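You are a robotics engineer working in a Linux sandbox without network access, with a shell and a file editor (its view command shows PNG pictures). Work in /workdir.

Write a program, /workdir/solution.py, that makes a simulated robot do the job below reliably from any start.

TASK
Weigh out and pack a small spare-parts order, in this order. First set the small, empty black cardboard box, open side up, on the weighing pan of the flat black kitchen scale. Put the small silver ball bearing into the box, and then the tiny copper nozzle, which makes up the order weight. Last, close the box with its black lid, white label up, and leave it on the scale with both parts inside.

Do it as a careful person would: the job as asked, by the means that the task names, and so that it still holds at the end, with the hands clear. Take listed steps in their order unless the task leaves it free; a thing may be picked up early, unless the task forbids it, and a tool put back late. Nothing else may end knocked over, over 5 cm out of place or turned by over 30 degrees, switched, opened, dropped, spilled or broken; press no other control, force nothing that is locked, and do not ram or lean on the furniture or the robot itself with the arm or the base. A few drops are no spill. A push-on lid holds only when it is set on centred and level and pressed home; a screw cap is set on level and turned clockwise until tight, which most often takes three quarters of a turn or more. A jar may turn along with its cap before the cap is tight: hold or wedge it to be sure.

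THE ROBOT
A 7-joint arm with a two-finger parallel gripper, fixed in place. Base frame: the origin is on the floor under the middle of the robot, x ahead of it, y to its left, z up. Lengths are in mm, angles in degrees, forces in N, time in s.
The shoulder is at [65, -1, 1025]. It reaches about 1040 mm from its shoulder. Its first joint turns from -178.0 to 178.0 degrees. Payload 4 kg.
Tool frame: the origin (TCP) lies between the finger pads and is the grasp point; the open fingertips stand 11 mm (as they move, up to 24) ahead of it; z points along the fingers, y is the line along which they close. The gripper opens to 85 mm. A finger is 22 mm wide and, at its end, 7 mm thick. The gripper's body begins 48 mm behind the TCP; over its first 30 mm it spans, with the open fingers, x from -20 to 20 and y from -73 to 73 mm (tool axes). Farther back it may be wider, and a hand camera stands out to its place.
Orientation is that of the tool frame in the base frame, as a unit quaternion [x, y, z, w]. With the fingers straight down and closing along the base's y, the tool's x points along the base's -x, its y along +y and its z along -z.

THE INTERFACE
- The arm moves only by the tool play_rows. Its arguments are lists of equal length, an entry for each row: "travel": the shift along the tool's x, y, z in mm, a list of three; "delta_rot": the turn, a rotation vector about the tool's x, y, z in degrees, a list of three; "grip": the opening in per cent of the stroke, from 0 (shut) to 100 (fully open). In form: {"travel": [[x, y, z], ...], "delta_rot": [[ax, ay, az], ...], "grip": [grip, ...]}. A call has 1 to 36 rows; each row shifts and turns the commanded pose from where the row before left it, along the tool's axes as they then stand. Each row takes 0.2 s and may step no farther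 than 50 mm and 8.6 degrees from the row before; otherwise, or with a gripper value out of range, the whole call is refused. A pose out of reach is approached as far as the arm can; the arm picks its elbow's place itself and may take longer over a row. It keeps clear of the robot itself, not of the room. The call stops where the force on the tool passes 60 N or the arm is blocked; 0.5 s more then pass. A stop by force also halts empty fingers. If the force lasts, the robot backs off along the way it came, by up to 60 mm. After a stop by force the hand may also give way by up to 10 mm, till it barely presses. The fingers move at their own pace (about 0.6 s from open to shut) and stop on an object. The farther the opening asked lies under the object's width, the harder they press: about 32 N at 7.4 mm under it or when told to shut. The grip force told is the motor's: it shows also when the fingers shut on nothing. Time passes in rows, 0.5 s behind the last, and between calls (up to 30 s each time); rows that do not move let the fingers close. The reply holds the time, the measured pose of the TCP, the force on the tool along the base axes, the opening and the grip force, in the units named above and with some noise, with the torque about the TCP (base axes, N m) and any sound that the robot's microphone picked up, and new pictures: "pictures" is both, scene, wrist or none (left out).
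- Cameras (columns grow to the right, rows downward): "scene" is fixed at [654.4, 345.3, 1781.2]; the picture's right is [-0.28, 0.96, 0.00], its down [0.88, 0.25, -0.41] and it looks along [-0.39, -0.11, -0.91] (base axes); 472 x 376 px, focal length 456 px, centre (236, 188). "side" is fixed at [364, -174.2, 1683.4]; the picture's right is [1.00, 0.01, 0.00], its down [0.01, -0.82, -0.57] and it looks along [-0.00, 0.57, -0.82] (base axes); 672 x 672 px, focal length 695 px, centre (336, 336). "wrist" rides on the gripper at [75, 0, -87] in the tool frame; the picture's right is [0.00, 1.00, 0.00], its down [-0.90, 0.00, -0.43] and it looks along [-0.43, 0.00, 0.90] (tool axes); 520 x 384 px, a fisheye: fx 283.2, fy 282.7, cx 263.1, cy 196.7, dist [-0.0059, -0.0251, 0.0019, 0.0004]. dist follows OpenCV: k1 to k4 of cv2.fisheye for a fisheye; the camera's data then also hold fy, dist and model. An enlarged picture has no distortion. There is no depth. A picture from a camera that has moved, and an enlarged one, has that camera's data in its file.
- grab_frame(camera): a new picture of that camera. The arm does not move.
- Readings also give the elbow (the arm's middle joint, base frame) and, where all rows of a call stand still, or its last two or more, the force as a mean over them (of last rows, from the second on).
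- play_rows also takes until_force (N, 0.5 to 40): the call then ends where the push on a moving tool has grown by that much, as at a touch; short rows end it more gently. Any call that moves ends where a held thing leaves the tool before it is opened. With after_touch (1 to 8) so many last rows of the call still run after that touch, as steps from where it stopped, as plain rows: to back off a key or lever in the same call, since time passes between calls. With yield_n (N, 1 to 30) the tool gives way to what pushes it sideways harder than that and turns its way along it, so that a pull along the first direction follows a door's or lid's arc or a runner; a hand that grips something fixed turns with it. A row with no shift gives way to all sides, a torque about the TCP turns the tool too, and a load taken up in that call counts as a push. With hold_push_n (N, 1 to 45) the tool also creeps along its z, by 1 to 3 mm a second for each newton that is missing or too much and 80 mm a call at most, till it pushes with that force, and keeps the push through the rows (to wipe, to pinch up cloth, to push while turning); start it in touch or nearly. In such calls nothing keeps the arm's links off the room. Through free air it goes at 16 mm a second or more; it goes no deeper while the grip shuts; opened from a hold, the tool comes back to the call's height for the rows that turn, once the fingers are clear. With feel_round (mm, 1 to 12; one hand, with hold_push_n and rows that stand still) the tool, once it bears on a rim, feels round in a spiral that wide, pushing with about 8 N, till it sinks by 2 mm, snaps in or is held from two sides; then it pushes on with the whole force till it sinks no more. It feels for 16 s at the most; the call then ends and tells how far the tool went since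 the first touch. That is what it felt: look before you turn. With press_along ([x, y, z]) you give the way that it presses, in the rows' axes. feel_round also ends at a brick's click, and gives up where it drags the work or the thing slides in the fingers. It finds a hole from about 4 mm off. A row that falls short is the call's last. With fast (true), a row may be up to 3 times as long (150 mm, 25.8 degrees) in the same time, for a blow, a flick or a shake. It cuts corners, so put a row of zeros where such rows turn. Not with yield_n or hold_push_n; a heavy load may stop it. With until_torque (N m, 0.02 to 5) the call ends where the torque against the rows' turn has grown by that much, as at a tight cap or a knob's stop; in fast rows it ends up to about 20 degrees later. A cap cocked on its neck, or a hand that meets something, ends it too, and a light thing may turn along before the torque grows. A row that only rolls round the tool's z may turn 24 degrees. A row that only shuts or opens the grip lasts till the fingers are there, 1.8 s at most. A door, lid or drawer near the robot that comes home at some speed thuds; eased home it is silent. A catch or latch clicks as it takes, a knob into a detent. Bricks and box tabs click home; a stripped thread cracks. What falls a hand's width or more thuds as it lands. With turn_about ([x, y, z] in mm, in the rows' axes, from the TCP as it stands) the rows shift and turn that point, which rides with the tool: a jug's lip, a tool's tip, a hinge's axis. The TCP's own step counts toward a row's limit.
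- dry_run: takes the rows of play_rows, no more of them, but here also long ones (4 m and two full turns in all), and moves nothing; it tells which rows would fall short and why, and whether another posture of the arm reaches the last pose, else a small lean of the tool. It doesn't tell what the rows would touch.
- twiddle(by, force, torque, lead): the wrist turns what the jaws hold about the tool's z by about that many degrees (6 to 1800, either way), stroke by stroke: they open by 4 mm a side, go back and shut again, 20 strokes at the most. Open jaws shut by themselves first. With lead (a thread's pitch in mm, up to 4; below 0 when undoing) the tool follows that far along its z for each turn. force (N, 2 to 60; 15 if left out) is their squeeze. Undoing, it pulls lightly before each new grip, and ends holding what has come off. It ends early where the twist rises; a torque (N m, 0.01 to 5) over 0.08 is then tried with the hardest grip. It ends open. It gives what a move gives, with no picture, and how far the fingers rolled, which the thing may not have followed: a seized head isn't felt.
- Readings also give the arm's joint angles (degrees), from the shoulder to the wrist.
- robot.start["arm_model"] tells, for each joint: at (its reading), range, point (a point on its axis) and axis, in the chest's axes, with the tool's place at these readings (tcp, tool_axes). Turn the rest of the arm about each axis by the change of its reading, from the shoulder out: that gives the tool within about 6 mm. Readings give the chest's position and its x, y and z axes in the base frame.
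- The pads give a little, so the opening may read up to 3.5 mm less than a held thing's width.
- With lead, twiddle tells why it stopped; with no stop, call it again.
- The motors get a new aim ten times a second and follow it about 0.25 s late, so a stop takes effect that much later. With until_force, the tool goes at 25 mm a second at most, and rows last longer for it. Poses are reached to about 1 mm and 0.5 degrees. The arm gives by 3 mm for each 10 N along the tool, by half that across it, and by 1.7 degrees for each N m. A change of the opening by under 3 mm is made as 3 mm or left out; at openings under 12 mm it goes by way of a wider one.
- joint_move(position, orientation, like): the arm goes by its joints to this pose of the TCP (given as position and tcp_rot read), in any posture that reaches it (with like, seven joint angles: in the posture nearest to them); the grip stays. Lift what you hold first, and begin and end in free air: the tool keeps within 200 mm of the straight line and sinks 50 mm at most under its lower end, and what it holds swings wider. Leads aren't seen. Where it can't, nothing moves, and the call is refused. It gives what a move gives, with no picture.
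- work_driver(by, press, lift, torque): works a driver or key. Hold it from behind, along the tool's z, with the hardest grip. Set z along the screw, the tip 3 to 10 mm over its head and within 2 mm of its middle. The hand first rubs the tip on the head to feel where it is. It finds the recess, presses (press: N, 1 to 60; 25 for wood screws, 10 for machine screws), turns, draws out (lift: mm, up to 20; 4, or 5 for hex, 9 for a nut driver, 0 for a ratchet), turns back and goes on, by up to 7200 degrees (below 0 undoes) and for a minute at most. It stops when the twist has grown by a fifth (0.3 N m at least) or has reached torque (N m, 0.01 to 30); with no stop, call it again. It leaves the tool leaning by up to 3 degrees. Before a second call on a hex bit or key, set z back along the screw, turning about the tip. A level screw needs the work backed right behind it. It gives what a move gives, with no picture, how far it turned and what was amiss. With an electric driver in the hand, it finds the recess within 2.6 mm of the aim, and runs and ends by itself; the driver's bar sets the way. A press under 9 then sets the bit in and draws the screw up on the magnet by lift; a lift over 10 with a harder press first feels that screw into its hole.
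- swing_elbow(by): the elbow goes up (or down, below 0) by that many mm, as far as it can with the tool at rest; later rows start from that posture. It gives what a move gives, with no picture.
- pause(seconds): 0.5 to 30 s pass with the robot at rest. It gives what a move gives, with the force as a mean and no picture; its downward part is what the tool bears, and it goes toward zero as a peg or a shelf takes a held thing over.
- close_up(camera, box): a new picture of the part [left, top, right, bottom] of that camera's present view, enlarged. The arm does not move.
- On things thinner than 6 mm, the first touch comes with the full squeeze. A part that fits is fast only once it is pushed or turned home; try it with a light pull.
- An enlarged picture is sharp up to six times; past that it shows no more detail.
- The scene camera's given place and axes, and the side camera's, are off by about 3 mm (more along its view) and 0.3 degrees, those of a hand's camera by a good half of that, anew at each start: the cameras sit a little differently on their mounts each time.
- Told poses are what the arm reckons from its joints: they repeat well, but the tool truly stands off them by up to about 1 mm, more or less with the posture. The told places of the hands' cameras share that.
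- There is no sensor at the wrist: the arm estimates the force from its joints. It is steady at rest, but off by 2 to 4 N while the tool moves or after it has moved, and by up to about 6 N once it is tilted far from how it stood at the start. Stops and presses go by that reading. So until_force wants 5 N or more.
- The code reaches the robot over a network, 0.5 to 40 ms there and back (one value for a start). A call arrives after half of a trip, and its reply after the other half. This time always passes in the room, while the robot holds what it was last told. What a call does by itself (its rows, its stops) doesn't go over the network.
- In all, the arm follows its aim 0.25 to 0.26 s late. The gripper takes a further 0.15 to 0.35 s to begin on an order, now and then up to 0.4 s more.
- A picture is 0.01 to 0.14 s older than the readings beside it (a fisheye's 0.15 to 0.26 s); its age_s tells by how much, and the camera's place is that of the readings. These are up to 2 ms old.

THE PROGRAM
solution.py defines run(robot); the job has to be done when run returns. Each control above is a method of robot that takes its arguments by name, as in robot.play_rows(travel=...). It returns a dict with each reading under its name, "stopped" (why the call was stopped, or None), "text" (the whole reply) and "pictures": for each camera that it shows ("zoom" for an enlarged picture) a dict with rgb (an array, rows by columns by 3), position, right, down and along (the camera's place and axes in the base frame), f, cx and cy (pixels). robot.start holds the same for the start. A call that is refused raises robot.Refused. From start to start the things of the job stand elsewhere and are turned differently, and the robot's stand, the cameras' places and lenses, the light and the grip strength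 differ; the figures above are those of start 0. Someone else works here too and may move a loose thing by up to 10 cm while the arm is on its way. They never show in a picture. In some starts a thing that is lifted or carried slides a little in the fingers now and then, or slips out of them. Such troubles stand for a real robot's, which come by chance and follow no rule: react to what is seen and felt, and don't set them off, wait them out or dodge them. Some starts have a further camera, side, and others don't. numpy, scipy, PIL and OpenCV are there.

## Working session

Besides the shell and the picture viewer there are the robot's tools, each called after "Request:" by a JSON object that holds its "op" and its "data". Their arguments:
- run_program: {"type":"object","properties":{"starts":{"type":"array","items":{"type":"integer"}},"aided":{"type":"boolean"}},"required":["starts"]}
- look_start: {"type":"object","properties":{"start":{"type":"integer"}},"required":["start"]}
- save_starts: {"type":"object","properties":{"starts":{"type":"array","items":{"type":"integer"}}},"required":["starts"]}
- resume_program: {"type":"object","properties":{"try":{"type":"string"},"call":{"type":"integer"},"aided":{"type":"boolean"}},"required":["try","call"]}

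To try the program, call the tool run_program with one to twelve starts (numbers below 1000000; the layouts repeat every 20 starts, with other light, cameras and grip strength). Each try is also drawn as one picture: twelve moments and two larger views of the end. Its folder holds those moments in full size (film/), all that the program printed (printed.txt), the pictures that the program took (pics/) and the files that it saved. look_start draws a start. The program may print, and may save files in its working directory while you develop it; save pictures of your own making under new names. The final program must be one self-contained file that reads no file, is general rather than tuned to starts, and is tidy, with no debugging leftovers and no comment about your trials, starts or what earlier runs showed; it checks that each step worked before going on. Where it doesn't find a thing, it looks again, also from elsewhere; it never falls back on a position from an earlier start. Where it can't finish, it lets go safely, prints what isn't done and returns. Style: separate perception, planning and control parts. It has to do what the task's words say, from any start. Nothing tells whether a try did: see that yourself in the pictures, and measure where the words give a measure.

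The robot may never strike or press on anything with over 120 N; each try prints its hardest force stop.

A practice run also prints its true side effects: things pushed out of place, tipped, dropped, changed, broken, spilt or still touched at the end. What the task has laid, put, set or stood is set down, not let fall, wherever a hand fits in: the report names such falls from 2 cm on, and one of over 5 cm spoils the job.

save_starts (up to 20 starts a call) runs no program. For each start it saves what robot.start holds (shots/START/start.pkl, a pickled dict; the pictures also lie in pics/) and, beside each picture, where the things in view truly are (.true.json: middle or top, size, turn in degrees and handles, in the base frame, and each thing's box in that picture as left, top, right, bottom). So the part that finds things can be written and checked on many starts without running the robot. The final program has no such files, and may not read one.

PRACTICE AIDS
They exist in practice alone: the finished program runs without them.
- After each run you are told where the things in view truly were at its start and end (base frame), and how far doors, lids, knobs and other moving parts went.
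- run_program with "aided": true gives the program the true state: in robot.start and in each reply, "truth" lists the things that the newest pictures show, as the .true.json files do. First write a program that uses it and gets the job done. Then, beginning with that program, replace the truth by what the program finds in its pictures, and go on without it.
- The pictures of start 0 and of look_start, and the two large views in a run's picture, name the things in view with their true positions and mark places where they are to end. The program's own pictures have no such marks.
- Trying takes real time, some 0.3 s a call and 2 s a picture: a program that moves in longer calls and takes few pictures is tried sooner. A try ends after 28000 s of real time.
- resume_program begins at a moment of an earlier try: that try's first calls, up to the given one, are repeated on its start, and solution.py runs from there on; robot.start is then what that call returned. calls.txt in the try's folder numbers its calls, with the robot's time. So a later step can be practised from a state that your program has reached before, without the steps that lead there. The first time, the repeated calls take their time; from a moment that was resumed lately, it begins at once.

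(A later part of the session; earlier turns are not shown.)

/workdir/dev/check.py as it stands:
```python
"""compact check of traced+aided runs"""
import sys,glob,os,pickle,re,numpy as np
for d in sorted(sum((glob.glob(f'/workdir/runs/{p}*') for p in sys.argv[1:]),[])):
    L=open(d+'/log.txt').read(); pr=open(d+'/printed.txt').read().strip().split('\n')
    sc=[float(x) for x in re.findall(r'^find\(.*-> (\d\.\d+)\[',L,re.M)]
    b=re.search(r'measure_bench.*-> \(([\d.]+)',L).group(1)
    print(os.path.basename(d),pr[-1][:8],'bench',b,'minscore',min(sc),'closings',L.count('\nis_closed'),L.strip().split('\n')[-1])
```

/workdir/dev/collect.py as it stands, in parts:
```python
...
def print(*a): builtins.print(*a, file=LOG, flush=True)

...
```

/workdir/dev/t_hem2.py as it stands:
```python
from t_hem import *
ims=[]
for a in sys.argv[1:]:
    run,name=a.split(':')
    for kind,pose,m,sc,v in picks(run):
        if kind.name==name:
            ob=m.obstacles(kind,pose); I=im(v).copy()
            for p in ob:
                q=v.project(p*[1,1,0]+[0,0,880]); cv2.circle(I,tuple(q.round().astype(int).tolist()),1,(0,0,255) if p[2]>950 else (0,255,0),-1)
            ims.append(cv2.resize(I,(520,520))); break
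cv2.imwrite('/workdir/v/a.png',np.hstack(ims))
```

```bash
cd /workdir; python3 dev/check.py 022; grep "^is_closed\|^lid_on_box\|^bring_to\|^confirm( box" runs/022_start217/log.txt | cut -c1-170 | sed -n 5,22p;  grep -B7 "RAISED" runs/022_start218/log.txt | cut -c1-220
```

```text
022_start212 Done: th bench 879.18 minscore 0.9 closings 2 PEAK_MB 205 CPU 17
022_start213 Done: th bench 876.83 minscore 0.79 closings 2 PEAK_MB 205 CPU 18
022_start214 Done: th bench 877.04 minscore 0.82 closings 2 PEAK_MB 206 CPU 17
022_start215 Done: th bench 877.57 minscore 0.83 closings 2 PEAK_MB 207 CPU 17
022_start216 Done: th bench 879.32 minscore 0.88 closings 2 PEAK_MB 222 CPU 20
022_start217 Not done bench 877.45 minscore 0.75 closings 23 PEAK_MB 296 CPU 27
022_start218 Done: th bench 879.08 minscore 0.89 closings 2 PEAK_MB 210 CPU 18
022_start219 Done: th bench 877.86 minscore 0.87 closings 2 PEAK_MB 210 CPU 18
022_start220 Done: th bench 878.17 minscore 0.8 closings 2 PEAK_MB 217 CPU 20
022_start221 Done: th bench 878.95 minscore 0.89 closings 2 PEAK_MB 205 CPU 16
022_start222 Done: th bench 878.46 minscore 0.87 closings 2 PEAK_MB 206 CPU 17
022_start223 Done: th bench 877.20 minscore 0.77 closings 4 PEAK_MB 224 CPU 22
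confirm( box V31 [442.3 541.6 896.8 y45.0 t0.0] 30) -> [441.9 542.3 896.7 y45.1 t0.0] 0.1s TRUE [442.0, 543.0, 905.0] y45.0 t0 foot898.0
bring_to_box( plan) -> None 0.2s TRUE [442.0, 543.0, 905.0] y45.0 t0 foot898.0
confirm( box V40 [442.4 541.8 896.3 y45.1 t0.0] 30) -> [442.0 542.1 896.8 y45.2 t0.0] 0.1s TRUE [442.0, 543.0, 905.0] y45.0 t0 foot898.0
bring_to_box( plan) -> None 0.2s TRUE [442.0, 543.0, 905.0] y45.0 t0 foot898.0
is_closed([443.5 545.7 901.4 y45.4 t0.2] [442.0 542.1 896.8 y45.2 t0.0]) -> True 0.0s
lid_on_box() -> [441.7 546.6 900.6 y45.4 t3.2] 0.1s TRUE [443.0, 546.0, 908.0] y45.0 t0 foot902.0
is_closed([441.7 546.6 900.6 y45.4 t3.2] [442.0 542.1 896.8 y45.2 t0.0]) -> False 0.0s
confirm( box V49 [442.0 542.1 896.8 y45.2 t0.0] 30) -> [442.9 545.0 896.6 y45.5 t0.0] 0.1s TRUE [443.0, 546.0, 905.0] y45.0 t0 foot898.0
confirm( box V50 [442.9 545.0 896.6 y45.5 t0.0] 30) -> [442.9 544.6 896.4 y45.4 t0.0] 0.1s TRUE [443.0, 546.0, 905.0] y45.0 t0 foot898.0
bring_to_box( plan) -> None 0.2s TRUE [443.0, 546.0, 905.0] y45.0 t0 foot898.0
is_closed([443.3 548.9 901.4 y45.4 t0.2] [442.9 544.6 896.4 y45.4 t0.0]) -> True 0.0s
lid_on_box() -> [442.0 549.1 900.4 y45.6 t3.4] 0.1s TRUE [443.0, 549.0, 908.0] y46.0 t0 foot902.0
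is_closed([442.0 549.1 900.4 y45.6 t3.4] [442.9 544.6 896.4 y45.4 t0.0]) -> False 0.0s
confirm( box V59 [442.9 544.6 896.4 y45.4 t0.0] 30) -> [442.1 548.5 897.3 y45.6 t0.0] 0.1s TRUE [442.0, 549.0, 905.0] y46.0 t0 foot898.0
confirm( box V60 [442.1 548.5 897.3 y45.6 t0.0] 30) -> [442.4 547.6 896.3 y45.6 t0.0] 0.5s TRUE [442.0, 549.0, 905.0] y46.0 t0 foot898.0
bring_to_box( plan) -> None 0.7s TRUE [442.0, 549.0, 905.0] y46.0 t0 foot898.0
is_closed([442.6 550.7 901.5 y45.2 t0.4] [442.4 547.6 896.3 y45.6 t0.0]) -> True 0.0s
lid_on_box() -> [443.0 551.6 901.5 y45.4 t3.3] 0.1s TRUE [442.0, 551.0, 908.0] y45.0 t0 foot902.0
plan_grip(box [568.4 561.9 880.4 y115.1 t0.0] arr(1682, 3) 879.08 ([407.3 507.0 909.1 y45.0 t0.0],[407.3 507.0 909.1 y-135.0 t0.0]) False ()) -> grip[-15.6 0.0 25.2 y0.0 t42.0]w39.5 0.0s TRUE [569.0, 561.0, 887.0] y-65.0
   #20 play_ n15 [574.2 547.2 945.6 y115.1 t41.9] w51.2/0.0 F[0.1, 1.5, -1.3] j3=-52.8 j4=24.2 t30.4  
confirm( box V11 [568.4 561.9 880.4 y115.1 t0.0]) -> [569.2 561.5 879.6 y114.9 t0.0] 0.1s TRUE [569.0, 561.0, 887.0] y-65.0 t0 foot880.0
   #22 play_ n3 [575.7 547.5 925.7 y115.1 t41.9] w51.2/0.1 F[0.7, 1.4, -0.8] j3=-52.6 j4=26.0 t31.6  
   #23 play_ n2 [575.7 547.3 924.8 y114.7 t41.9] w51.2/0.1 F[0.8, 1.4, -1.1] j3=-52.5 j4=27.3 t32.5  
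   #24 play_ n5 [575.2 548.8 910.5 y115.4 t41.8] w51.2/0.2 F[-2.8, 2.0, 4.7] j3=-52.4 j4=30.0 t34.0  
   #25 play_ n1 [575.2 548.9 911.4 y115.5 t41.9] w51.2/0.3 F[0.6, 0.0, 0.2] j3=-52.4 j4=30.8 t34.9  
pick( box ([407.3 507.0 909.1 y45.0 t0.0],[407.3 507.0 909.1 y-135.0 t0.0])) RAISED Setback the fingers met something on the way to the box TRUE [569.0, 561.0, 887.0] y-65.0 t0 foot880.0
```

```bash
cd /workdir/dev; python3 - <<'EOF'
import glob,re,numpy as np
T=[];H=[]
for f in sorted(glob.glob('/workdir/runs/0[12]*/log.txt')):
    L=open(f).read().split('\n')
    if not any(l.startswith('is_closed') for l in L): continue
    for i,l in enumerate(L):
        m=re.match(r'lid_on_box\(\) -> \[\S+ \S+ (\S+) y\S+ t(\S+)\].* TRUE \[\S+ \S+ (\S+)\] y\S+ t(\d+)',l)
        if m:
            b=re.match(r'is_closed\(\[[^]]*\] \[\S+ \S+ (\S+)',L[i+1])
            r=(f.split('/')[-2],float(m[2]),round(float(m[1])-float(b[1])-4,1),m[3],m[4])
            if '217' in f and T and '217' in T[-1][0]: continue
            T.append(r)
ok=[t for t in T if t[3]=='908.0']
print(len(ok),np.percentile([t[1] for t in ok],[50,90,97,100]),np.percentile([t[2] for t in ok],[0,3,50,97,100])); print([t for t in T if t[3]!='908.0' or t[1]>2.4])
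EOF
grep "^is_closed\|^lid_on_box" ../runs/022_start223/log.txt | cut -c1-150; python3 t_hem.py 022_start218; python3 t_hem2.py 022_start218:box 018_start18:box
```

```text
85 [0.3   0.5   0.648 3.2  ] [-1.4   -0.448  0.4    1.892  2.3  ]
[('013_start3', 1.5, 1.0, '909.0', '2'), ('013_start5', 19.5, 10.5, '916.0', '20'), ('013_start7', 14.3, 5.5, '914.0', '16'), ('017_start131', 21.5, 9.9, '918.0', '21'), ('022_start217', 3.2, -0.2, '908.0', '0')]
is_closed([441.8 546.1 901.3 y44.7 t0.7] [441.8 541.7 895.6 y45.0 t0.0]) -> True 0.0s
lid_on_box() -> [441.2 546.5 901.9 y44.7 t0.3] 0.1s TRUE [440.0, 546.0, 908.0] y45.0 t0 foot902.0
is_closed([441.2 546.5 901.9 y44.7 t0.3] [441.8 541.7 895.6 y45.0 t0.0]) -> False 0.0s
is_closed([441.4 550.6 901.4 y44.7 t0.8] [440.8 545.9 896.7 y44.8 t0.0]) -> True 0.0s
lid_on_box() -> [440.5 550.3 900.7 y44.8 t0.4] 0.1s TRUE [439.0, 550.0, 908.0] y45.0 t0 foot902.0
is_closed([440.5 550.3 900.7 y44.8 t0.4] [440.8 545.9 896.7 y44.8 t0.0]) -> True 0.0s
022_start218 box:4/w40+12/t42 bearing:3/w22+12/t6 nozzle:0/w8+12/t0 lid:0/w45+12/t0
```

View /workdir/v/a.png

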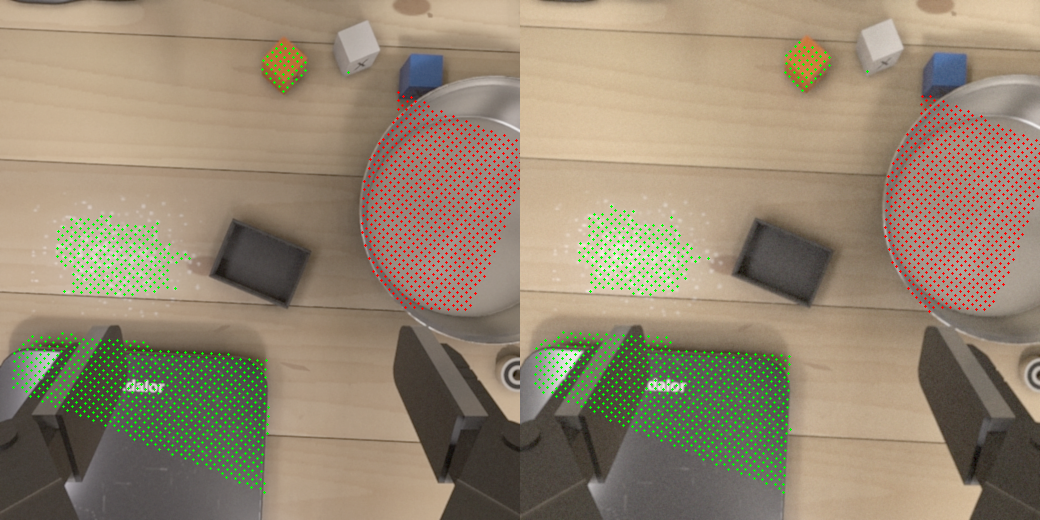

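```bash
cd /workdir && cat dev/build.sh && wc -l src/* && cat src/e_plan.py
```

```text
#!/bin/bash
cd /workdir; cat src/*.py > solution.py; [ "$1" = t ] && cat dev/trace.py >> solution.py; [ -n "$2" ] && cat $2 >> solution.py; python3 -m py_compile solution.py && wc -l solution.py
  108 src/a_geom.py
  110 src/b_view.py
  219 src/c_find.py
  199 src/d_scene.py
  234 src/e_plan.py
  120 src/f_arm.py
  366 src/g_job.py
 1356 total


# ----------------------------------------------------------------------------- planning

SHOULDER, HAND_LENGTH = np.array([60.0, 0.0, 1025.0]), 309.5
REACH, EASY_REACH, MOST_ROLL = 724.0, 712.0, 140.0      # from shoulder to wrist; of the last joint
LOOK_HEIGHT, HOVER = 260.0, 42.0
CARRY = 24.0        # a carried thing's height over the pan: just above the box, so that a slip does no harm
USUAL_AZIMUTHS, ALL_AZIMUTHS = (10, 35, 60), (-40, -15, 10, 35, 60, 85)

# A grip is the tool's pose in the thing's frame, the thing's width, and the opening on the way to it.
Grip = namedtuple("Grip", "tool width opening")


def azimuth(point):
    return np.degrees(np.arctan2(point[1] - SHOULDER[1], point[0] - SHOULDER[0]))


def hand_frame(heading, lean=0.0):
    """Fingers down and camera towards the heading; a lean swings the fingertips that way too."""
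    return turn(heading * UP) @ np.diag([1.0, -1.0, -1.0]) @ turn([0, lean, 0])


def lean_and_heading(tool):
    """Splits an orientation into a turn about a level axis and a heading near the arm's own."""
    axis = np.cross(-UP, tool.R[:, 2])
    sine = max(np.linalg.norm(axis), 1e-9)
    lean = axis / sine * np.degrees(np.arctan2(sine, -tool.R[2, 2]))
    return lean, nearest(Pose(R=turn(-lean) @ tool.R).yaw, azimuth(tool.p))


def roll(tool):
    return abs(lean_and_heading(tool)[1] - azimuth(tool.p))


def reachable(tool, reach=REACH):
    return np.linalg.norm(tool([0, 0, -HAND_LENGTH]) - SHOULDER) < reach and roll(tool) < MOST_ROLL


def path(start, end, step):
    """Poses along a straight line; the hand turns the way that keeps its last joint in range."""
    (lean0, heading0), (lean1, heading1) = lean_and_heading(start), lean_and_heading(end)
    swing = abs(heading1 - heading0) + np.linalg.norm(lean1 - lean0)
    count = int(np.ceil(max(np.linalg.norm(end.p - start.p) / step, swing / 8, 1)))
    return [Pose(start.p + (end.p - start.p) * t,
                 turn(lean0 + (lean1 - lean0) * t) @ hand_frame(heading0 + (heading1 - heading0) * t))
            for t in np.arange(1, count + 1) / count]


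def leaned_into_reach(tool, pivot):
    """The pose, leaned outwards about a point as little as is needed to reach it."""
    for lean in range(0, 45, 2):
        leaned = Pose(pivot, turn(lean * direction(azimuth(pivot) - 90))) @ tool.shifted(-pivot)
        if reachable(leaned):
            break
    return leaned


def look_pose(point, height):
    """The camera looks straight down from a height over the point, or from as near as it gets."""
    R = hand_frame(azimuth(point), CAMERA_PITCH)
    tool = Pose(point + height * UP - R @ CAMERA_PLACE, R)
    while not reachable(tool, EASY_REACH) and apart(tool.p, SHOULDER) > 400:
        tool = tool.shifted(-5 * direction(azimuth(point)))
    return tool


def high_pose(point):
    """Looks down on a point from well above the shoulder, clear of all that stands on the bench."""
    return look_pose(np.array([point[0], point[1], SHOULDER[2]]), 265)


def survey_points(azimuths):
    """Places over which the camera sees the bench in front of the robot."""
    rings = [(400, 560)[::(-1) ** i] for i in range(len(azimuths))]
    return [SHOULDER + radius * direction(angle) for angle, radii in zip(azimuths, rings) for radius in radii]


def crowding(points, obstacles, margin):
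    """How far, on average, points come nearer than a margin to the columns under the obstacles."""
    if not len(obstacles):
        return 0.0
    offset = points[:, None] - obstacles
    offset[..., 2] = offset[..., 2].clip(0)
    return np.mean(np.clip(margin - np.linalg.norm(offset, axis=2).min(1), 0, None))


def finger_points(opening):
    return [(x * FINGER_WIDTH / 2, side * (opening / 2 + out), fingertip(opening) - back)
            for x in (-1, 0, 1) for side in (-1, 1) for out, back in FINGER_PROFILE]


def is_hemmed_in(tool, opening, obstacles):
    """Whether a finger would come down on something tall, or right beside it."""
    return crowding(tool(finger_points(opening)), obstacles[obstacles[:, 2] > tool.p[2] + 20], 8) > 0


def hand_crowding(tool, opening, obstacles):
    body = [(x, y, -48) for x in (-30, 30) for y in (-73, 0, 73)] + [(100, y, -70) for y in (-25, 25)]
    return (50 * crowding(tool(finger_points(opening)), obstacles, 7) + 3 * crowding(tool(body), obstacles, 12)
            + 60 * is_hemmed_in(tool, opening, obstacles))


def upright_frame(bearing):
    """A level frame under a leaning bearing, with y along its level diameter."""
    middle, normal = bearing(BEARING[2] / 2 * UP), bearing.R[:, 2]
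    depth = BEARING[0] / 2 * np.hypot(normal[0], normal[1]) + BEARING[2] / 2 * abs(normal[2])
    return level(*(middle - depth * UP), np.degrees(np.arctan2(normal[1], normal[0])))


def leanings(kind, heading, width, shift, lying):
    """One way to take a thing, with the hand leaning ever more; the pads stay upright.

    The small parts are held towards the pads' edge: the nozzle where the camera sees it,
    and either of them, the more the flatter it lies, towards the corner that dips when the hand leans.
    """
    for lean in range(0, 46, 3):
        along = {THE_NOZZLE.name: 5 - lean / (1 if lying else 3), THE_BEARING.name: -lean / 3}.get(kind.name, 0)
        along, R = np.clip(along + shift, -7, 7), hand_frame(heading, lean)
        height = kind.clear[lying] + (FINGER_WIDTH / 2 - 3 + along) * np.sin(np.radians(lean))
        yield Grip(Pose(height * UP - R @ [along, 0, fingertip(width)], R), width, width + 12), lean


def plan_grip(kind, pose, obstacles, floor, goals, lying, failed):
    """The cheapest grip that the arm reaches, here and with the thing at one of the goals.

    failed lists tool poses from which a grip has come to nothing; these are not repeated.
    """
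    def feasible(grip):
        tool = pose @ grip.tool
        return (reachable(tool, EASY_REACH) and reachable(tool.shifted(HOVER * UP))
                and (not goals or any(reachable(goal @ grip.tool) for goal in goals)))

    def cost(grip):
        tool = pose @ grip.tool
        repeats = sum(apart(tool.p, old.p) < 4 and abs(nearest(tool.yaw - old.yaw, 0, 180)) < 25 for old in failed)
        return 0.05 * roll(tool) + 60 * repeats + hand_crowding(tool, grip.opening, obstacles)

    obstacles = obstacles[obstacles[:, 2] > floor + 3]
    boxy = kind is THE_BOX or kind is THE_LID
    options = []
    for heading in range(0, 360, 90 if boxy else 15):
        askew = (boxy or lying) and heading % 180 != 0
        for shift in (0, -6, 6):
            ways = leanings(kind, heading, kind.size[0 if askew else 1], shift, lying)
            grip, lean = next((way for way in ways if feasible(way[0])), (None, 0))
            if grip:
                effort = lean + abs(shift) + askew * (25 if boxy else 80)
                narrow = grip._replace(opening=grip.width + 5)
                options += [(effort + cost(grip), grip), (effort + 30 + cost(narrow), narrow)]
    if not options:
        return None
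    best = min(options, key=lambda option: option[0])[1]
    tips = (pose @ best.tool)(outline([FINGER_WIDTH - 6, best.width + 2 * FINGER_END], fingertip(best.width)))
    lowest = floor + min(kind.clear[lying], 1.0)
    return best._replace(tool=best.tool.shifted(max(0.0, lowest - tips[:, 2].min()) * UP))


def plan_slide(kind, pose, grip, chart):
    """The short shift over the bench that gives a thing and the hand round it the most room."""
    room, obstacles = chart.room(kind, pose), chart.obstacles(kind, pose)

    def cost(shift):
        moved = pose.shifted(shift)
        sides, tool = moved([a for a, _, _ in pieces(outline(kind.size, 0), 0)]), moved @ grip.tool
        return (30 * (20 - chart.at(room, sides)).clip(0).mean() + hand_crowding(tool, grip.opening + 10, obstacles)
                + 0.3 * apart(moved.p, SHOULDER) + 1000 * (not reachable(tool)))
    return min((40 * direction(angle) for angle in range(0, 360, 15)), key=cost)


def plan_detour(start, end, chart, hazards):
    """The point by way of which a thing is best carried from start to end."""
    across = np.cross(UP, end - start) / max(apart(start, end), 1.0)
    vias = np.array([start + (end - start) * along + across * aside
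                     for along in (0.3, 0.5, 0.1, 0.7) for aside in np.arange(-180, 181, 15)])
    t, cost = np.linspace(0, 1, 40)[:, None, None], 0
    for point in (start, end):
        hazard = chart.at(hazards, point + (vias - point) * t).mean(0)
        cost = cost + np.linalg.norm(vias - point, axis=1) * (1 + hazard)
    return vias[np.argmin(cost.round())]


def handiest(poses, grip):
    """Of several poses for a held thing, the one that suits the arm best."""
    return min(poses, key=lambda pose: 1000 * (not reachable(pose @ grip.tool)) + roll(pose @ grip.tool))


def both_ways(pose):
    return [pose, pose @ level(0, 0, 0, 180)]


def plan_drop(kind, grip, box, others):
    """The tool's pose that holds a part just over the box's floor, fingers and part clear of all else."""
    inner, radius = BOX[:2] / 2 - WALL, kind.size[0] / 2
    along = grip.tool.inverse()(kind.size[2] / 2 * UP)[0]
    fingers = np.array([FINGER_WIDTH / 2, (grip.width + 3) / 2 + FINGER_END])
    places = np.dstack(np.mgrid[-20:20.1:0.5, -14:14.1:0.5]).reshape(-1, 2)
    inward = box.inverse()(SHOULDER)[:2]
    best, most = None, -np.inf
    for heading in range(0, 360, 90):
        tcps = places - along * direction(heading)[:2]
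        room = np.minimum((inner - abs(tcps) - fingers[::-1 if heading % 180 else 1]).min(1),
                          (inner - abs(places) - radius).min(1))
        for other in others:
            distance = np.linalg.norm(places - box.inverse()(other.p)[:2], axis=1)
            room = np.minimum(room, distance - radius - BEARING[0] / 2)
        aside = np.linalg.norm(places, axis=1) + 0.1 * places[:, 0] * np.sign(inward[0])
        merit = np.minimum(room, 4.0) if others else np.minimum(room, 2.5) + 0.05 * aside
        tips = box([*tcps[np.argmax(merit)], 10.0])
        tool = Pose(tips + fingertip(grip.width) * UP, hand_frame(box.yaw + heading))
        if roll(tool) < MOST_ROLL and merit.max() - roll(tool) / 1000 > most:
            best, most = leaned_into_reach(tool, tips), merit.max() - roll(tool) / 1000
    return best


def plan_closing(box, grip):
    """Tool poses that hook one inner corner of the tilted lid over the rim and then level it.

    The hooked corner draws the box into line, so that the far walls come down outside it.
    Returns the pose above the box, the poses of the hooking, and the pose with the lid home.
    """
    box = min(both_ways(box), key=lambda pose: abs(nearest(pose.yaw - azimuth(pose.p), 0)))
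    way_round = box.inverse() @ handiest(both_ways(box.shifted(20 * UP)), grip)
    rim_corner = BOX * [-0.5, -0.5, 1]
    lid_corner = (LID - 2 * LID_WALL) * [-0.5, -0.5, 0]

    def tool(inwards, height, tilt):
        corner = Pose(rim_corner + [inwards, inwards, height], turn(np.array([6.5, -5.0, 0]) * tilt))
        return box @ corner @ Pose(-lid_corner, way_round.R) @ grip.tool

    hooking = [tool(-2.5, height, 1) for height in np.linspace(6, -3, 5)[1:]]
    hooking += [tool(inwards, -3, 1) for inwards in np.linspace(-2.5, 1, 5)[1:]]
    hooking += [tool(1 + 0.8 * t, -3, 1 - t) for t in np.linspace(0, 1, 9)[1:]]
    return tool(-2.5, 6, 1), hooking, tool(1.8, LID_WALL - LID[2], 0)
```

```bash
cd /workdir && cat src/d_scene.py
```

```text
# How each thing is found and held: spot finds it in a wide view, pinpoint and fit in a close one,
# with a score of at least trust; it may lean on something at about one of the slopes.
# It is gripped squeeze under its width, with the fingertips clear above its foot (upright, on its side).
Kind = namedtuple("Kind", "name size spot pinpoint fit trust slopes squeeze clear")
THE_BOX = Kind("box", BOX, spot_box, spot_rim, fit_box,
               trust=0.65, slopes=range(15, 46, 6), squeeze=4.5, clear=(2.5, None))
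THE_BEARING = Kind("bearing", BEARING, spot_bearing, spot_bearing, fit_bearing,
                   trust=0.7, slopes=range(35, 71, 7), squeeze=7.5, clear=(1.5, 7.0))
THE_NOZZLE = Kind("nozzle", NOZZLE, spot_nozzle, spot_nozzle, None,
                  trust=0.6, slopes=(), squeeze=5.0, clear=(3.0, -0.5))
THE_LID = Kind("lid", LID, spot_lid, spot_lid, fit_lid,
               trust=0.7, slopes=(25, 40), squeeze=4.8, clear=(2.5, None))


def within(pose, size, points, margin=0.0):
    """Whether points lie over a thing's footprint, widened by a margin."""
    return np.all(abs(pose.inverse()(points)[..., :2]) <= np.array(size[:2]) / 2 + margin, axis=-1)


def is_closed(lid, box):
    """Whether the lid sits level and home on the box, which it may have nudged a little."""
    home = box.p[2] + BOX[2] + LID_WALL - LID[2]
    return lid.tilt < 3 and abs(lid.p[2] - home) < 2.2 and apart(lid.p, box.p) < 12


class Scene:
    """What is known of the bench, the scale and the box, and what follows for the other things."""

    def __init__(self):
        self.bench, self.scale, self.box = None, None, None
        self.inside = {}        # the poses of the parts in the box, by name

    @property
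    def pan(self):
        return self.scale @ Pose(PAN_MIDDLE)

    def height_at(self, point):
        return self.bench.z + SCALE[2] * within(self.scale, SCALE, point)

    def learn_height(self, pose):
        """Corrects the bench's height by a thing that lies flat and was measured from close by."""
        error = pose.p[2] - self.height_at(pose.p)
        if abs(error) < 6 and pose.tilt < 2:
            self.bench = self.bench._replace(z=self.bench.z + error)
            self.scale = self.scale.shifted(error * UP)

    def is_on_pan(self, box):
        return box.tilt < 5 and within(self.pan, PAN, box(outline(BOX, 0)), -3).all()

    def is_on_bearing(self, nozzle):
        """Whether the nozzle, seen from straight above, rests on the bearing: not beside it, not in its bore."""
        bearing = self.inside.get(THE_BEARING.name)
        return bearing is not None and BORE / 2 < apart(nozzle.p, bearing.p) < BEARING[0] / 2 + 1

    def find_scale(self, view, near, half):
        """Updates the scale's pose; returns whether it was seen."""
        best = spot_scale(view, self.bench, level(near[0], near[1], self.bench.z), half)[0]
        if best.score > 0.7:
            self.scale = best.pose
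        return best.score > 0.7

    def scale_is_in_place(self, view):
        """Whether those edges of the scale that lie ahead of the hand are where they were."""
        slab, steps = neutral(view, self.bench), []
        for a, b, _ in pieces(self.scale(outline(SCALE, SCALE[2])), 0):
            inwards = 12 * np.cross(UP, b - a) / np.linalg.norm(b - a)
            pixels = np.round(view.project(np.array([a + inwards, a - inwards]))).astype(int)
            if view.tool.inverse()(a)[0] > 25 and (pixels >= 0).all() and (pixels < slab.shape[::-1]).all():
                steps.append(slab[pixels[0, 1], pixels[0, 0]] - slab[pixels[1, 1], pixels[1, 0]] > 0.5)
        return sum(steps) >= 0.65 * len(steps)

    def leaning(self, kind, view, near, half):
        """Sightings of a thing near a point that leans on the scale's edge or on the box's rim."""
        ledges = [self.scale(outline(SCALE, SCALE[2]))]
        if kind is not THE_BOX:
            ledges += [self.box(outline(BOX, BOX[2])), self.box(outline(BOX, BOX[2], WALL))[::-1]]
        found = []
        for a, b, _ in [side for corners in ledges for side in pieces(corners, 0, 55)]:
            along = (b - a) / np.linalg.norm(b - a)
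            rest = a + along * np.clip((near - a) @ along, 0, (b - a) @ along)
            for slope in kind.slopes if apart(rest, near) < half + kind.size[0] / 2 else ():
                ramp = Pose(rest, turn(slope * along)) @ Pose(10 * np.cross(along, UP))
                found += [one for one in kind.pinpoint(view, self.bench, ramp, 12 + min(half, 50))
                          if self.height_at(one.pose.p) < one.pose.p[2] < rest[2] + 3]
        return distinct(found, 0)

    def glimpse(self, kind, view):
        """The best sighting on the bench in a whole wide view, or None."""
        found = kind.spot(view, self.bench, level(*view.middle(self.bench.z)), 280)
        return best_of((one for one in found if self.height_at(one.pose.p) == self.bench.z), kind.trust)

    def find(self, kind, view, near, half, rough=False):
        """The best sighting within half of a point, on the bench, on the scale or leaning, or None."""
        def checked(sightings):
            if kind.fit is None or rough:
                return sightings
            return [kind.fit(view, one.pose) for one in sightings if one.score > 0.3]

        found = []
        for z in {self.height_at(near + half * np.array([x, y, 0])) for x in (-1, 0, 1) for y in (-1, 0, 1)}:
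            spot = kind.spot if rough and z == self.bench.z else kind.pinpoint
            sightings = spot(view, self.bench, level(near[0], near[1], z), half)
            found += checked([one for one in sightings if self.height_at(one.pose.p) == z])
        best = best_of(found, kind.trust if rough else 0.85)
        if (best is None or best.pose.tilt > 15) and (kind is THE_BEARING or not rough):
            found = checked(self.leaning(kind, view, near, half)) + found
        return best_of(found, kind.trust)

    def confirm(self, kind, view, pose, half=8):
        """The exact pose of a thing that should be at about this one, or None if it isn't."""
        if kind.fit:
            found = [kind.fit(view, pose)]
            if found[0].score < 0.9:
                found += [kind.fit(view, one.pose) for one in kind.pinpoint(view, self.bench, pose, half)[:3]]
        else:
            found = [one._replace(pose=Pose(one.pose.p, pose.R)) for one in kind.pinpoint(view, self.bench, pose, 16)]
        best = best_of(found, kind.trust)
        if best and kind is THE_BOX and abs(nearest(best.pose.yaw - pose.yaw, 0)) > 90:
            return best.pose @ level(0, 0, 0, 180)
        return best and best.pose

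    def contents(self, view):
        """The poses of the parts that lie in the box, by name."""
        found = {}
        for kind in (THE_BEARING, THE_NOZZLE):
            for one in kind.pinpoint(view, self.bench, self.box.shifted(FLOOR * UP), 40):
                if one.score > 0.55 and within(self.box, BOX - 2 * WALL, one.pose.p, 3 - kind.size[0] / 2):
                    found.setdefault(kind.name, one.pose)
        return found


class Map:
    """A plan of the bench: where the latest views showed wood, and how tall the rest may be."""

    CELL, HALF, LOW, TALL = 4, 1100, 18.0, 100.0

    def __init__(self, scene):
        y, x = np.mgrid[-self.HALF:self.HALF + 1:self.CELL, -self.HALF:self.HALF + 1:self.CELL]
        self.scene, self.cells = scene, np.dstack([x, y, 0.0 * x])
        self.solid, self.on_bench = np.ones(x.shape), np.zeros(x.shape, bool)

    def take_in(self, view):
        """Adds a view from above, except where the open fingers hide the bench."""
        bench = self.scene.bench
        solid = np.maximum(neutral(view, bench), np.float32(view.red > bench.red + 0.15))
        solid = cv2.GaussianBlur(solid, (0, 0), 0.4 * self.CELL * view.resolution(view.middle(bench.z)))
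        down, right = (np.indices(solid.shape) - view.centre[::-1, None, None]) / view.f
        solid[(down > 0.12) & (abs(right) > 0.28)] = np.nan
        laid = view.on_plane(solid, level(0, 0, bench.z), self.HALF, 1 / self.CELL)
        self.solid = np.where(np.isnan(laid), self.solid, laid)
        labels, count = ndimage.label(ndimage.binary_opening(self.solid < 0.5, iterations=4))
        if count:
            wood = labels == 1 + np.argmax(np.bincount(labels.ravel())[1:])
            hull = cv2.convexHull(np.int32(np.argwhere(wood)[:, ::-1]))
            self.on_bench = ndimage.binary_erosion(cv2.fillConvexPoly(np.uint8(wood), hull, 1), iterations=5)

    def at(self, layer, points):
        index = np.clip(np.round((points + self.HALF) / self.CELL).astype(int), 0, len(layer) - 1)
        return layer[index[..., 1], index[..., 0]]

    def heights(self, kind, pose):
        """Heights of all but one thing. Large shapes, the unseen and what is off the bench count as tall."""
        scale = self.scene.scale
        solid = (self.solid > 0.5) & self.on_bench & ~within(pose, kind.size, self.cells, 7)
        others = solid & ~within(scale, SCALE, self.cells, 10)
        labels, _ = ndimage.label(ndimage.binary_closing(others, iterations=2) | others, np.ones((3, 3)))
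        heights = SCALE[2] * (within(scale, SCALE, self.cells, 1) | (solid & ~others))
        heights[within(scale @ Pose(BUTTON), (20, 20), self.cells)] = BUTTON[2] + 2
        for label, patch in enumerate(ndimage.find_objects(labels), 1):
            shape = labels[patch] == label
            large = max(shape.shape) * self.CELL > 90 and ndimage.binary_erosion(shape, iterations=2).any()
            heights[patch][shape] = self.TALL if large else self.LOW
        return np.where(self.on_bench | (heights > 0), heights, self.TALL)

    def obstacles(self, kind, pose):
        """The tops of what stands on the bench round a thing, as points."""
        heights = self.heights(kind, pose)
        near = (self.on_bench | (heights < self.TALL)) & (heights > 0) & within(pose, (280, 280), self.cells)
        tops = self.cells[near] + (self.scene.bench.z + heights[near, None]) * UP
        rim = self.scene.box([a for a, _, _ in pieces(outline(BOX, BOX[2]), 0, 3)])
        return tops if kind is THE_BOX else np.vstack([tops, rim])

    def hazards(self, kind, pose):
        """How unwise it is to carry a thing over each place: near tall things, the edge, or loose things."""
        heights = self.heights(kind, pose)
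        loose = (heights > 0) & ~(within(self.scene.scale, SCALE, self.cells, 10) & (heights <= SCALE[2]))
        to_tall, to_loose = (ndimage.distance_transform_edt(~m) * self.CELL for m in (heights == self.TALL, loose))
        return 60 * np.clip(1 - to_tall / 100, 0, 1) ** 2 + 3 * np.clip(1 - to_loose / (kind.size[0] / 2 + 25), 0, 1)

    def room(self, kind, pose):
        """How far the bare bench reaches round each place, but for one thing."""
        return ndimage.distance_transform_edt(self.heights(kind, pose) == 0) * self.CELL

    def free_place(self, kind, pose):
        """The place nearest to a thing's own where it has bare bench all round."""
        cost = np.linalg.norm((self.cells - pose.p)[..., :2], axis=-1) + 20 * (70 - self.room(kind, pose)).clip(0)
        return self.cells.reshape(-1, 3)[np.argmin(cost)] + self.scene.bench.z * UP
```

```bash
cd /workdir && cat src/g_job.py
```

```text
# ----------------------------------------------------------------------------- the job

# A thing in the hand: how it is held, and where it was taken from.
Held = namedtuple("Held", "kind grip origin")


@contextmanager
def reported(when):
    """Prints a setback instead of passing it on."""
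    try:
        yield
    except Setback as setback:
        print(f"{when}: {setback}.")


class Job:
    """Looks at how far the order has come, does the next step, and looks again."""

    MOST_STEPS = 16

    def __init__(self, robot):
        self.arm, self.mount, self.scene = Arm(robot), MOUNT, Scene()
        self.map = Map(self.scene)
        self.overview = []          # the latest views of the whole bench
        self.places = {}            # where each thing was last seen or let go
        self.failed_grips, self.slides_left = [], 3
        self.held, self.lid_taken = None, False
        self.left = "the box is not on the scale"

    def do(self):
        for _ in range(self.MOST_STEPS):
            try:
                step = self.next_step()
                if step is None:
                    return self.arm.move(look_pose(self.scene.box.p, LOOK_HEIGHT + 60))
                step()
            except Setback as setback:
                print(f"Trying again: {setback}.")
                self.let_go()
        raise GiveUp("too many setbacks")

    # Looking.

    def look(self, point=None, radius=None):
        return View(self.arm.picture(point, radius), self.arm.pose, self.mount)

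    def look_down(self, point, radius=150, height=LOOK_HEIGHT):
        self.arm.asked = FULL_OPENING
        if self.arm.wound_up:
            self.go_high(point)
        self.arm.move(look_pose(point, height))
        return self.look(point, radius)

    def go_high(self, point):
        """Takes the hand over a point at a height where the arm can safely change its posture."""
        if self.arm.pose.p[2] < high_pose(point).p[2] - 60:
            self.arm.move(high_pose(self.arm.pose.p))
        self.arm.unwind(high_pose(point))

    def survey(self, azimuths):
        """Pictures of the bench from above, each with the tool's pose."""
        shots = []
        self.arm.asked = FULL_OPENING
        for point in survey_points(azimuths):
            if self.arm.wound_up or not shots:
                self.go_high(point)
            else:
                with reported("While looking round"):
                    self.arm.move(high_pose(point), 48)
            shots.append((self.arm.picture(), self.arm.pose))
        return shots

    def get_bearings(self):
        """Calibrates the camera, measures the bench and finds the scale."""
        scene = self.scene
        for azimuths in (USUAL_AZIMUTHS, ALL_AZIMUTHS):
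            shots = self.survey(azimuths)
            self.mount = calibrate_mount([picture for picture, _ in shots])
            self.overview = [View(picture, tool, self.mount) for picture, tool in shots]
            scene.bench = measure_bench(self.overview)
            for view in self.overview:
                self.map.take_in(view)
            if any(scene.find_scale(view, view.middle(scene.bench.z), 220) for view in self.overview[::-1]):
                return
        raise GiveUp("the scale was not found")

    def locate_scale(self, view=None):
        """Updates the scale's pose, from the given view if that shows it."""
        near = self.scene.scale.p
        if not (view and self.scene.find_scale(view, near, 110)):
            view = self.look_down(near, 230, 380)
            self.map.take_in(view)
            if not self.scene.find_scale(view, near, 130):
                self.get_bearings()

    def likely_places(self, kind):
        """Places to look for a thing: where it was, on the scale, and wherever a survey shows one."""
        if kind.name in self.places:
            yield self.places[kind.name]
        for azimuths in (None, USUAL_AZIMUTHS, ALL_AZIMUTHS):
            if azimuths:
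                self.overview = [View(*shot, self.mount) for shot in self.survey(azimuths)]
            elif kind.name in self.places:
                continue
            found = [self.scene.glimpse(kind, view) for view in self.overview]
            for one in distinct(filter(None, found), 60, 3):
                yield one.pose.p
            yield self.scene.pan.p

    def locate(self, kind):
        """A thing's exact pose, and a wide view from straight above it."""
        for place in self.likely_places(kind):
            for _ in range(4):
                view = self.look_down(place * [1, 1, 0] + self.scene.bench.z * UP)
                rough = (self.scene.find(kind, view, place, 16, True)
                         or self.scene.find(kind, view, place, 120, True))
                if rough is None:
                    break
                place, aside = rough.pose.p, apart(rough.pose.p, place)
                exact = aside < 25 and self.scene.find(kind, self.look(place, 50), place, 12)
                if exact:
                    self.places[kind.name] = exact.pose.p
                    return exact.pose, view
        raise GiveUp(f"the {kind.name} was not found")

    def next_step(self):
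        """Checks the state of the order and returns the step that is due, or None when it is done."""
        scene = self.scene
        if scene.scale is None:
            return self.get_bearings
        lid = self.lid_taken and self.lid_on_box()
        if lid:
            return None if is_closed(lid, scene.box) else self.close_box
        scene.box, view = self.locate(THE_BOX)
        if apart(scene.box.p, scene.pan.p) < 120:
            self.map.take_in(view)
            self.locate_scale(view)
        if not scene.is_on_pan(scene.box):
            self.left = "the box is not on the scale's pan"
            return self.set_box
        scene.inside = scene.contents(self.look(scene.box.p, 50))
        for kind in (THE_BEARING, THE_NOZZLE):
            if kind.name not in scene.inside or scene.is_on_bearing(scene.inside[kind.name]):
                self.left = f"the {kind.name} is not in the box, and the box is open"
                return lambda: self.put_in(kind)
        self.left = "the box is not closed"
        return self.close_box

    def lid_on_box(self):
        """The lid's pose if it lies on the box, well or badly."""
        box = self.scene.box
        lid = self.scene.find(THE_LID, self.look_down(box.p, 65, 170), box.p, 35)
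        if lid is None or lid.pose.p[2] < box.p[2] + 2:
            return None
        self.places[THE_LID.name] = lid.pose.p
        return lid.pose

    # Handling.

    def size_up(self, kind):
        """The frame in which a thing is to be gripped, and whether the thing is on its side."""
        scene = self.scene
        pose, view = self.locate(kind)
        self.map.take_in(view)
        if kind is THE_BEARING:
            return (upright_frame(pose), True) if pose.tilt > 25 else (level(*pose.p), False)
        if kind is not THE_NOZZLE:
            return pose, False
        if scene.is_on_bearing(pose):
            pose = Pose(view.slid(pose.p, scene.box.p[2] + FLOOR + BEARING[2]), pose.R)
        return pose, is_lying(self.look(pose.p, 50), scene.bench, pose)

    def pick(self, kind, goals=()):
        """Takes a thing, making sure up to the last moment that it hasn't been moved."""
        arm, scene = self.arm, self.scene
        pose, lying = self.size_up(kind)
        on_edge = lying and kind is THE_BEARING
        obstacles = self.map.obstacles(kind, pose)
        grip = plan_grip(kind, pose, obstacles, scene.height_at(pose.p), goals, lying, self.failed_grips)
        if grip is None:
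            raise GiveUp(f"the {kind.name} is out of reach")
        arm.asked = grip.opening
        arm.move((pose @ grip.tool).shifted(HOVER * UP))
        if not on_edge:
            pose = self.recheck(kind, pose, 6)
        if kind is THE_BOX or kind is THE_LID:
            self.make_room(kind, pose, grip, obstacles)
        self.failed_grips.append(pose @ grip.tool)
        arm.settle((pose @ grip.tool).shifted(20 * UP))
        if arm.feel(pose @ grip.tool, 9, 4) and arm.off_by(pose @ grip.tool) > 4:
            raise Setback(f"the fingers met something on the way to the {kind.name}")
        if not on_edge:
            pose = self.recheck(kind, pose, 4)
            scene.learn_height(pose)
            arm.settle(pose @ grip.tool)
        if not arm.grip(grip.width - kind.squeeze):
            arm.jaws(grip.opening)
            raise Setback(f"the fingers missed the {kind.name}")
        self.failed_grips.pop()
        self.held = Held(kind, grip, pose)
        if on_edge:
            raise Setback("the bearing stands on edge and is first laid flat")

    def recheck(self, kind, pose, tolerance):
        """The pose of a thing as seen from where the hand is now."""
        view = self.look(pose.p + kind.size[2] / 2 * UP, kind.size[0] / 2 + 20)
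        now = self.scene.confirm(kind, view, pose)
        if now is None or apart(now.p, pose.p) > tolerance:
            raise Setback(f"the {kind.name} has moved")
        return level(*now.p) if kind is THE_BEARING else now

    def make_room(self, kind, pose, grip, obstacles):
        """Where the fingers don't fit round the box or lid, rests them on it, shut, and slides it clear."""
        arm, tool = self.arm, pose @ grip.tool
        failures = sum(apart(tool.p, old.p) < 25 for old in self.failed_grips)
        on_bench = pose.tilt < 5 and pose.p[2] < self.scene.bench.z + 6
        if on_bench and self.slides_left and (failures > 1 or is_hemmed_in(tool, grip.opening, obstacles)):
            self.slides_left -= 1
            arm.jaws(0)
            arm.settle(tool.shifted((kind.size[2] + 8) * UP))
            arm.feel(tool.shifted(-8 * UP))
            start = arm.aim.shifted(-3 * UP)
            arm.follow([start] + path(start, start.shifted(plan_slide(kind, pose, grip, self.map)), 5))
            raise Setback(f"the {kind.name} had to be slid clear first")

    def carry(self, goal):
        """Lifts the held thing to the height of a goal and takes it there, round what is in the way."""
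        arm, (kind, grip, origin) = self.arm, self.held
        thing = arm.aim @ grip.tool.inverse()
        lift = max(0.0, goal.p[2] - thing(outline(kind.size, 0))[:, 2].min())
        start = thing.p + lift * UP
        arm.rise(lift, 15)
        if apart(start, goal.p) > 80:
            via = plan_detour(start, goal.p, self.map, self.map.hazards(kind, origin))
            arm.move(leaned_into_reach(arm.aim.shifted(via - start), via), 28)
        arm.move(leaned_into_reach(goal @ grip.tool, goal.p), 28)

    def set_down(self, pose):
        """Lowers the held thing until it touches at about this pose, lets go and rises."""
        arm, grip = self.arm, self.held.grip
        tool = leaned_into_reach(pose @ grip.tool, pose.p)
        arm.move(tool.shifted(9 * UP), 15)
        if not arm.feel(tool.shifted(-10 * UP)):
            raise Setback(f"there is nothing under the {self.held.kind.name}")
        arm.move(arm.aim.shifted(0.7 * UP))
        self.release(12)

    def release(self, spare):
        """Opens the jaws to so much more than the held thing's width, and rises."""
        opening = max(self.held.grip.width, self.arm.reply["width"]) + spare
        self.arm.jaws(opening)
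        self.places[self.held.kind.name], self.held = self.arm.pose([0, 0, fingertip(opening)]), None
        self.arm.rise(HOVER)

    def put_aside(self):
        """Sets the held thing down on a free place on the bench."""
        kind, grip, origin = self.held
        place = self.map.free_place(kind, origin)
        pose = handiest([level(*place, yaw) for yaw in range(0, 360, 30)], grip)
        self.carry(pose.shifted((SCALE[2] + CARRY) * UP))
        self.set_down(pose)

    def let_go(self):
        """Puts aside what is still in the hand, and takes the open hand clear of the things."""
        with reported("While putting it aside"):
            if self.held and self.arm.gripping:
                return self.put_aside()
        with reported("While taking the hand clear"):
            if self.held:
                self.release(6)
            else:
                self.arm.rise(HOVER)

    def bring_to_box(self, plan):
        """Carries the held thing to just short of the box, from where the camera sees into that.

        plan gives the tool's pose at the box. Goes on when the box is where it was last seen.
        """
        scene = self.scene
        for _ in range(3):
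            before, tool = scene.box, plan()
            short = before.p - 65 * direction(lean_and_heading(tool)[1]) + CARRY * UP
            self.carry(Pose(short, tool.R @ self.held.grip.tool.R.T))
            view = self.look(before.p + BOX[2] / 2 * UP, 60)
            box = scene.confirm(THE_BOX, view, before, 30)
            if box is None or not scene.is_on_pan(box):
                break
            scene.box = box
            scene.inside = scene.contents(view)
            if apart(box.p, before.p) < 3:
                return
        raise Setback("the box has moved")

    # The steps.

    def set_box(self):
        self.pick(THE_BOX, both_ways(self.scene.pan.shifted(12 * UP)))
        goal = handiest(both_ways(self.scene.pan), self.held.grip)
        self.carry(goal.shifted((CARRY if self.held.origin.p[2] > goal.p[2] - 5 else 12) * UP))
        if not self.scene.scale_is_in_place(self.look(goal.p + 30 * direction(self.arm.pose.yaw), 130)):
            self.put_aside()
            return self.locate_scale()
        self.set_down(goal)

    def put_in(self, kind):
        def plan():
            others = [pose for name, pose in scene.inside.items() if name != kind.name]
            return plan_drop(kind, self.held.grip, scene.box, others)

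        arm, scene = self.arm, self.scene
        self.pick(kind)
        self.bring_to_box(plan)
        tool = plan()
        arm.move(leaned_into_reach(tool.shifted((CARRY - 6) * UP), tool.p), 25)
        arm.settle(tool.shifted(14 * UP))
        box = fit_box(self.look(scene.box.p + BOX[2] / 2 * UP, 45), scene.box)
        if box.score < 0.5 or apart(box.pose.p, scene.box.p) > 3:
            raise Setback("the box has moved")
        if arm.feel(tool) and arm.pose.p[2] > tool.p[2] + 8:
            raise Setback(f"the {kind.name} met something over the box")
        self.release(3)

    def close_box(self):
        def plan():
            return handiest(both_ways(scene.box.shifted(CARRY * UP)), self.held.grip) @ self.held.grip.tool

        arm, scene, self.lid_taken = self.arm, self.scene, True
        self.pick(THE_LID, both_ways(scene.box.shifted(CARRY * UP)))
        for _ in range(3):
            self.bring_to_box(plan)
            if len(scene.inside) < 2:
                raise Setback("a part is missing from the box")
            self.measure_lid()
            arm.move(plan_closing(scene.box, self.held.grip)[0].shifted(3 * UP), 25)
            self.measure_lid()
            above, hooking, home = plan_closing(scene.box, self.held.grip)
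            arm.settle(above)
            arm.follow(hooking)
            arm.feel(home.shifted(-12 * UP), 12, 1)
            if is_closed(self.measure_lid(), scene.box):
                arm.move(arm.aim.shifted(0.7 * UP))
                return self.release(12)
        raise Setback("the lid doesn't go on")

    def measure_lid(self):
        """Measures how the lid sits in the fingers, which squash it a little; returns its pose."""
        grip = self.held.grip
        guess = self.arm.pose @ grip.tool.inverse()
        across = abs(grip.tool.R[:, 1]).round()
        lid = fit_lid(self.look(guess.p + LID[2] / 2 * UP, 48), guess, 0.03 * across)
        if lid.score < THE_LID.trust:
            raise Setback("the lid has shifted in the fingers")
        self.held = self.held._replace(grip=grip._replace(tool=lid.pose.inverse() @ self.arm.pose))
        return lid.pose


def run(robot):
    job = Job(robot)
    try:
        job.do()
        print("Done: the box stands closed on the scale with the bearing and the nozzle in it.")
    except GiveUp as reason:
        job.let_go()
        print(f"Not done: {job.left} ({reason}).")
```

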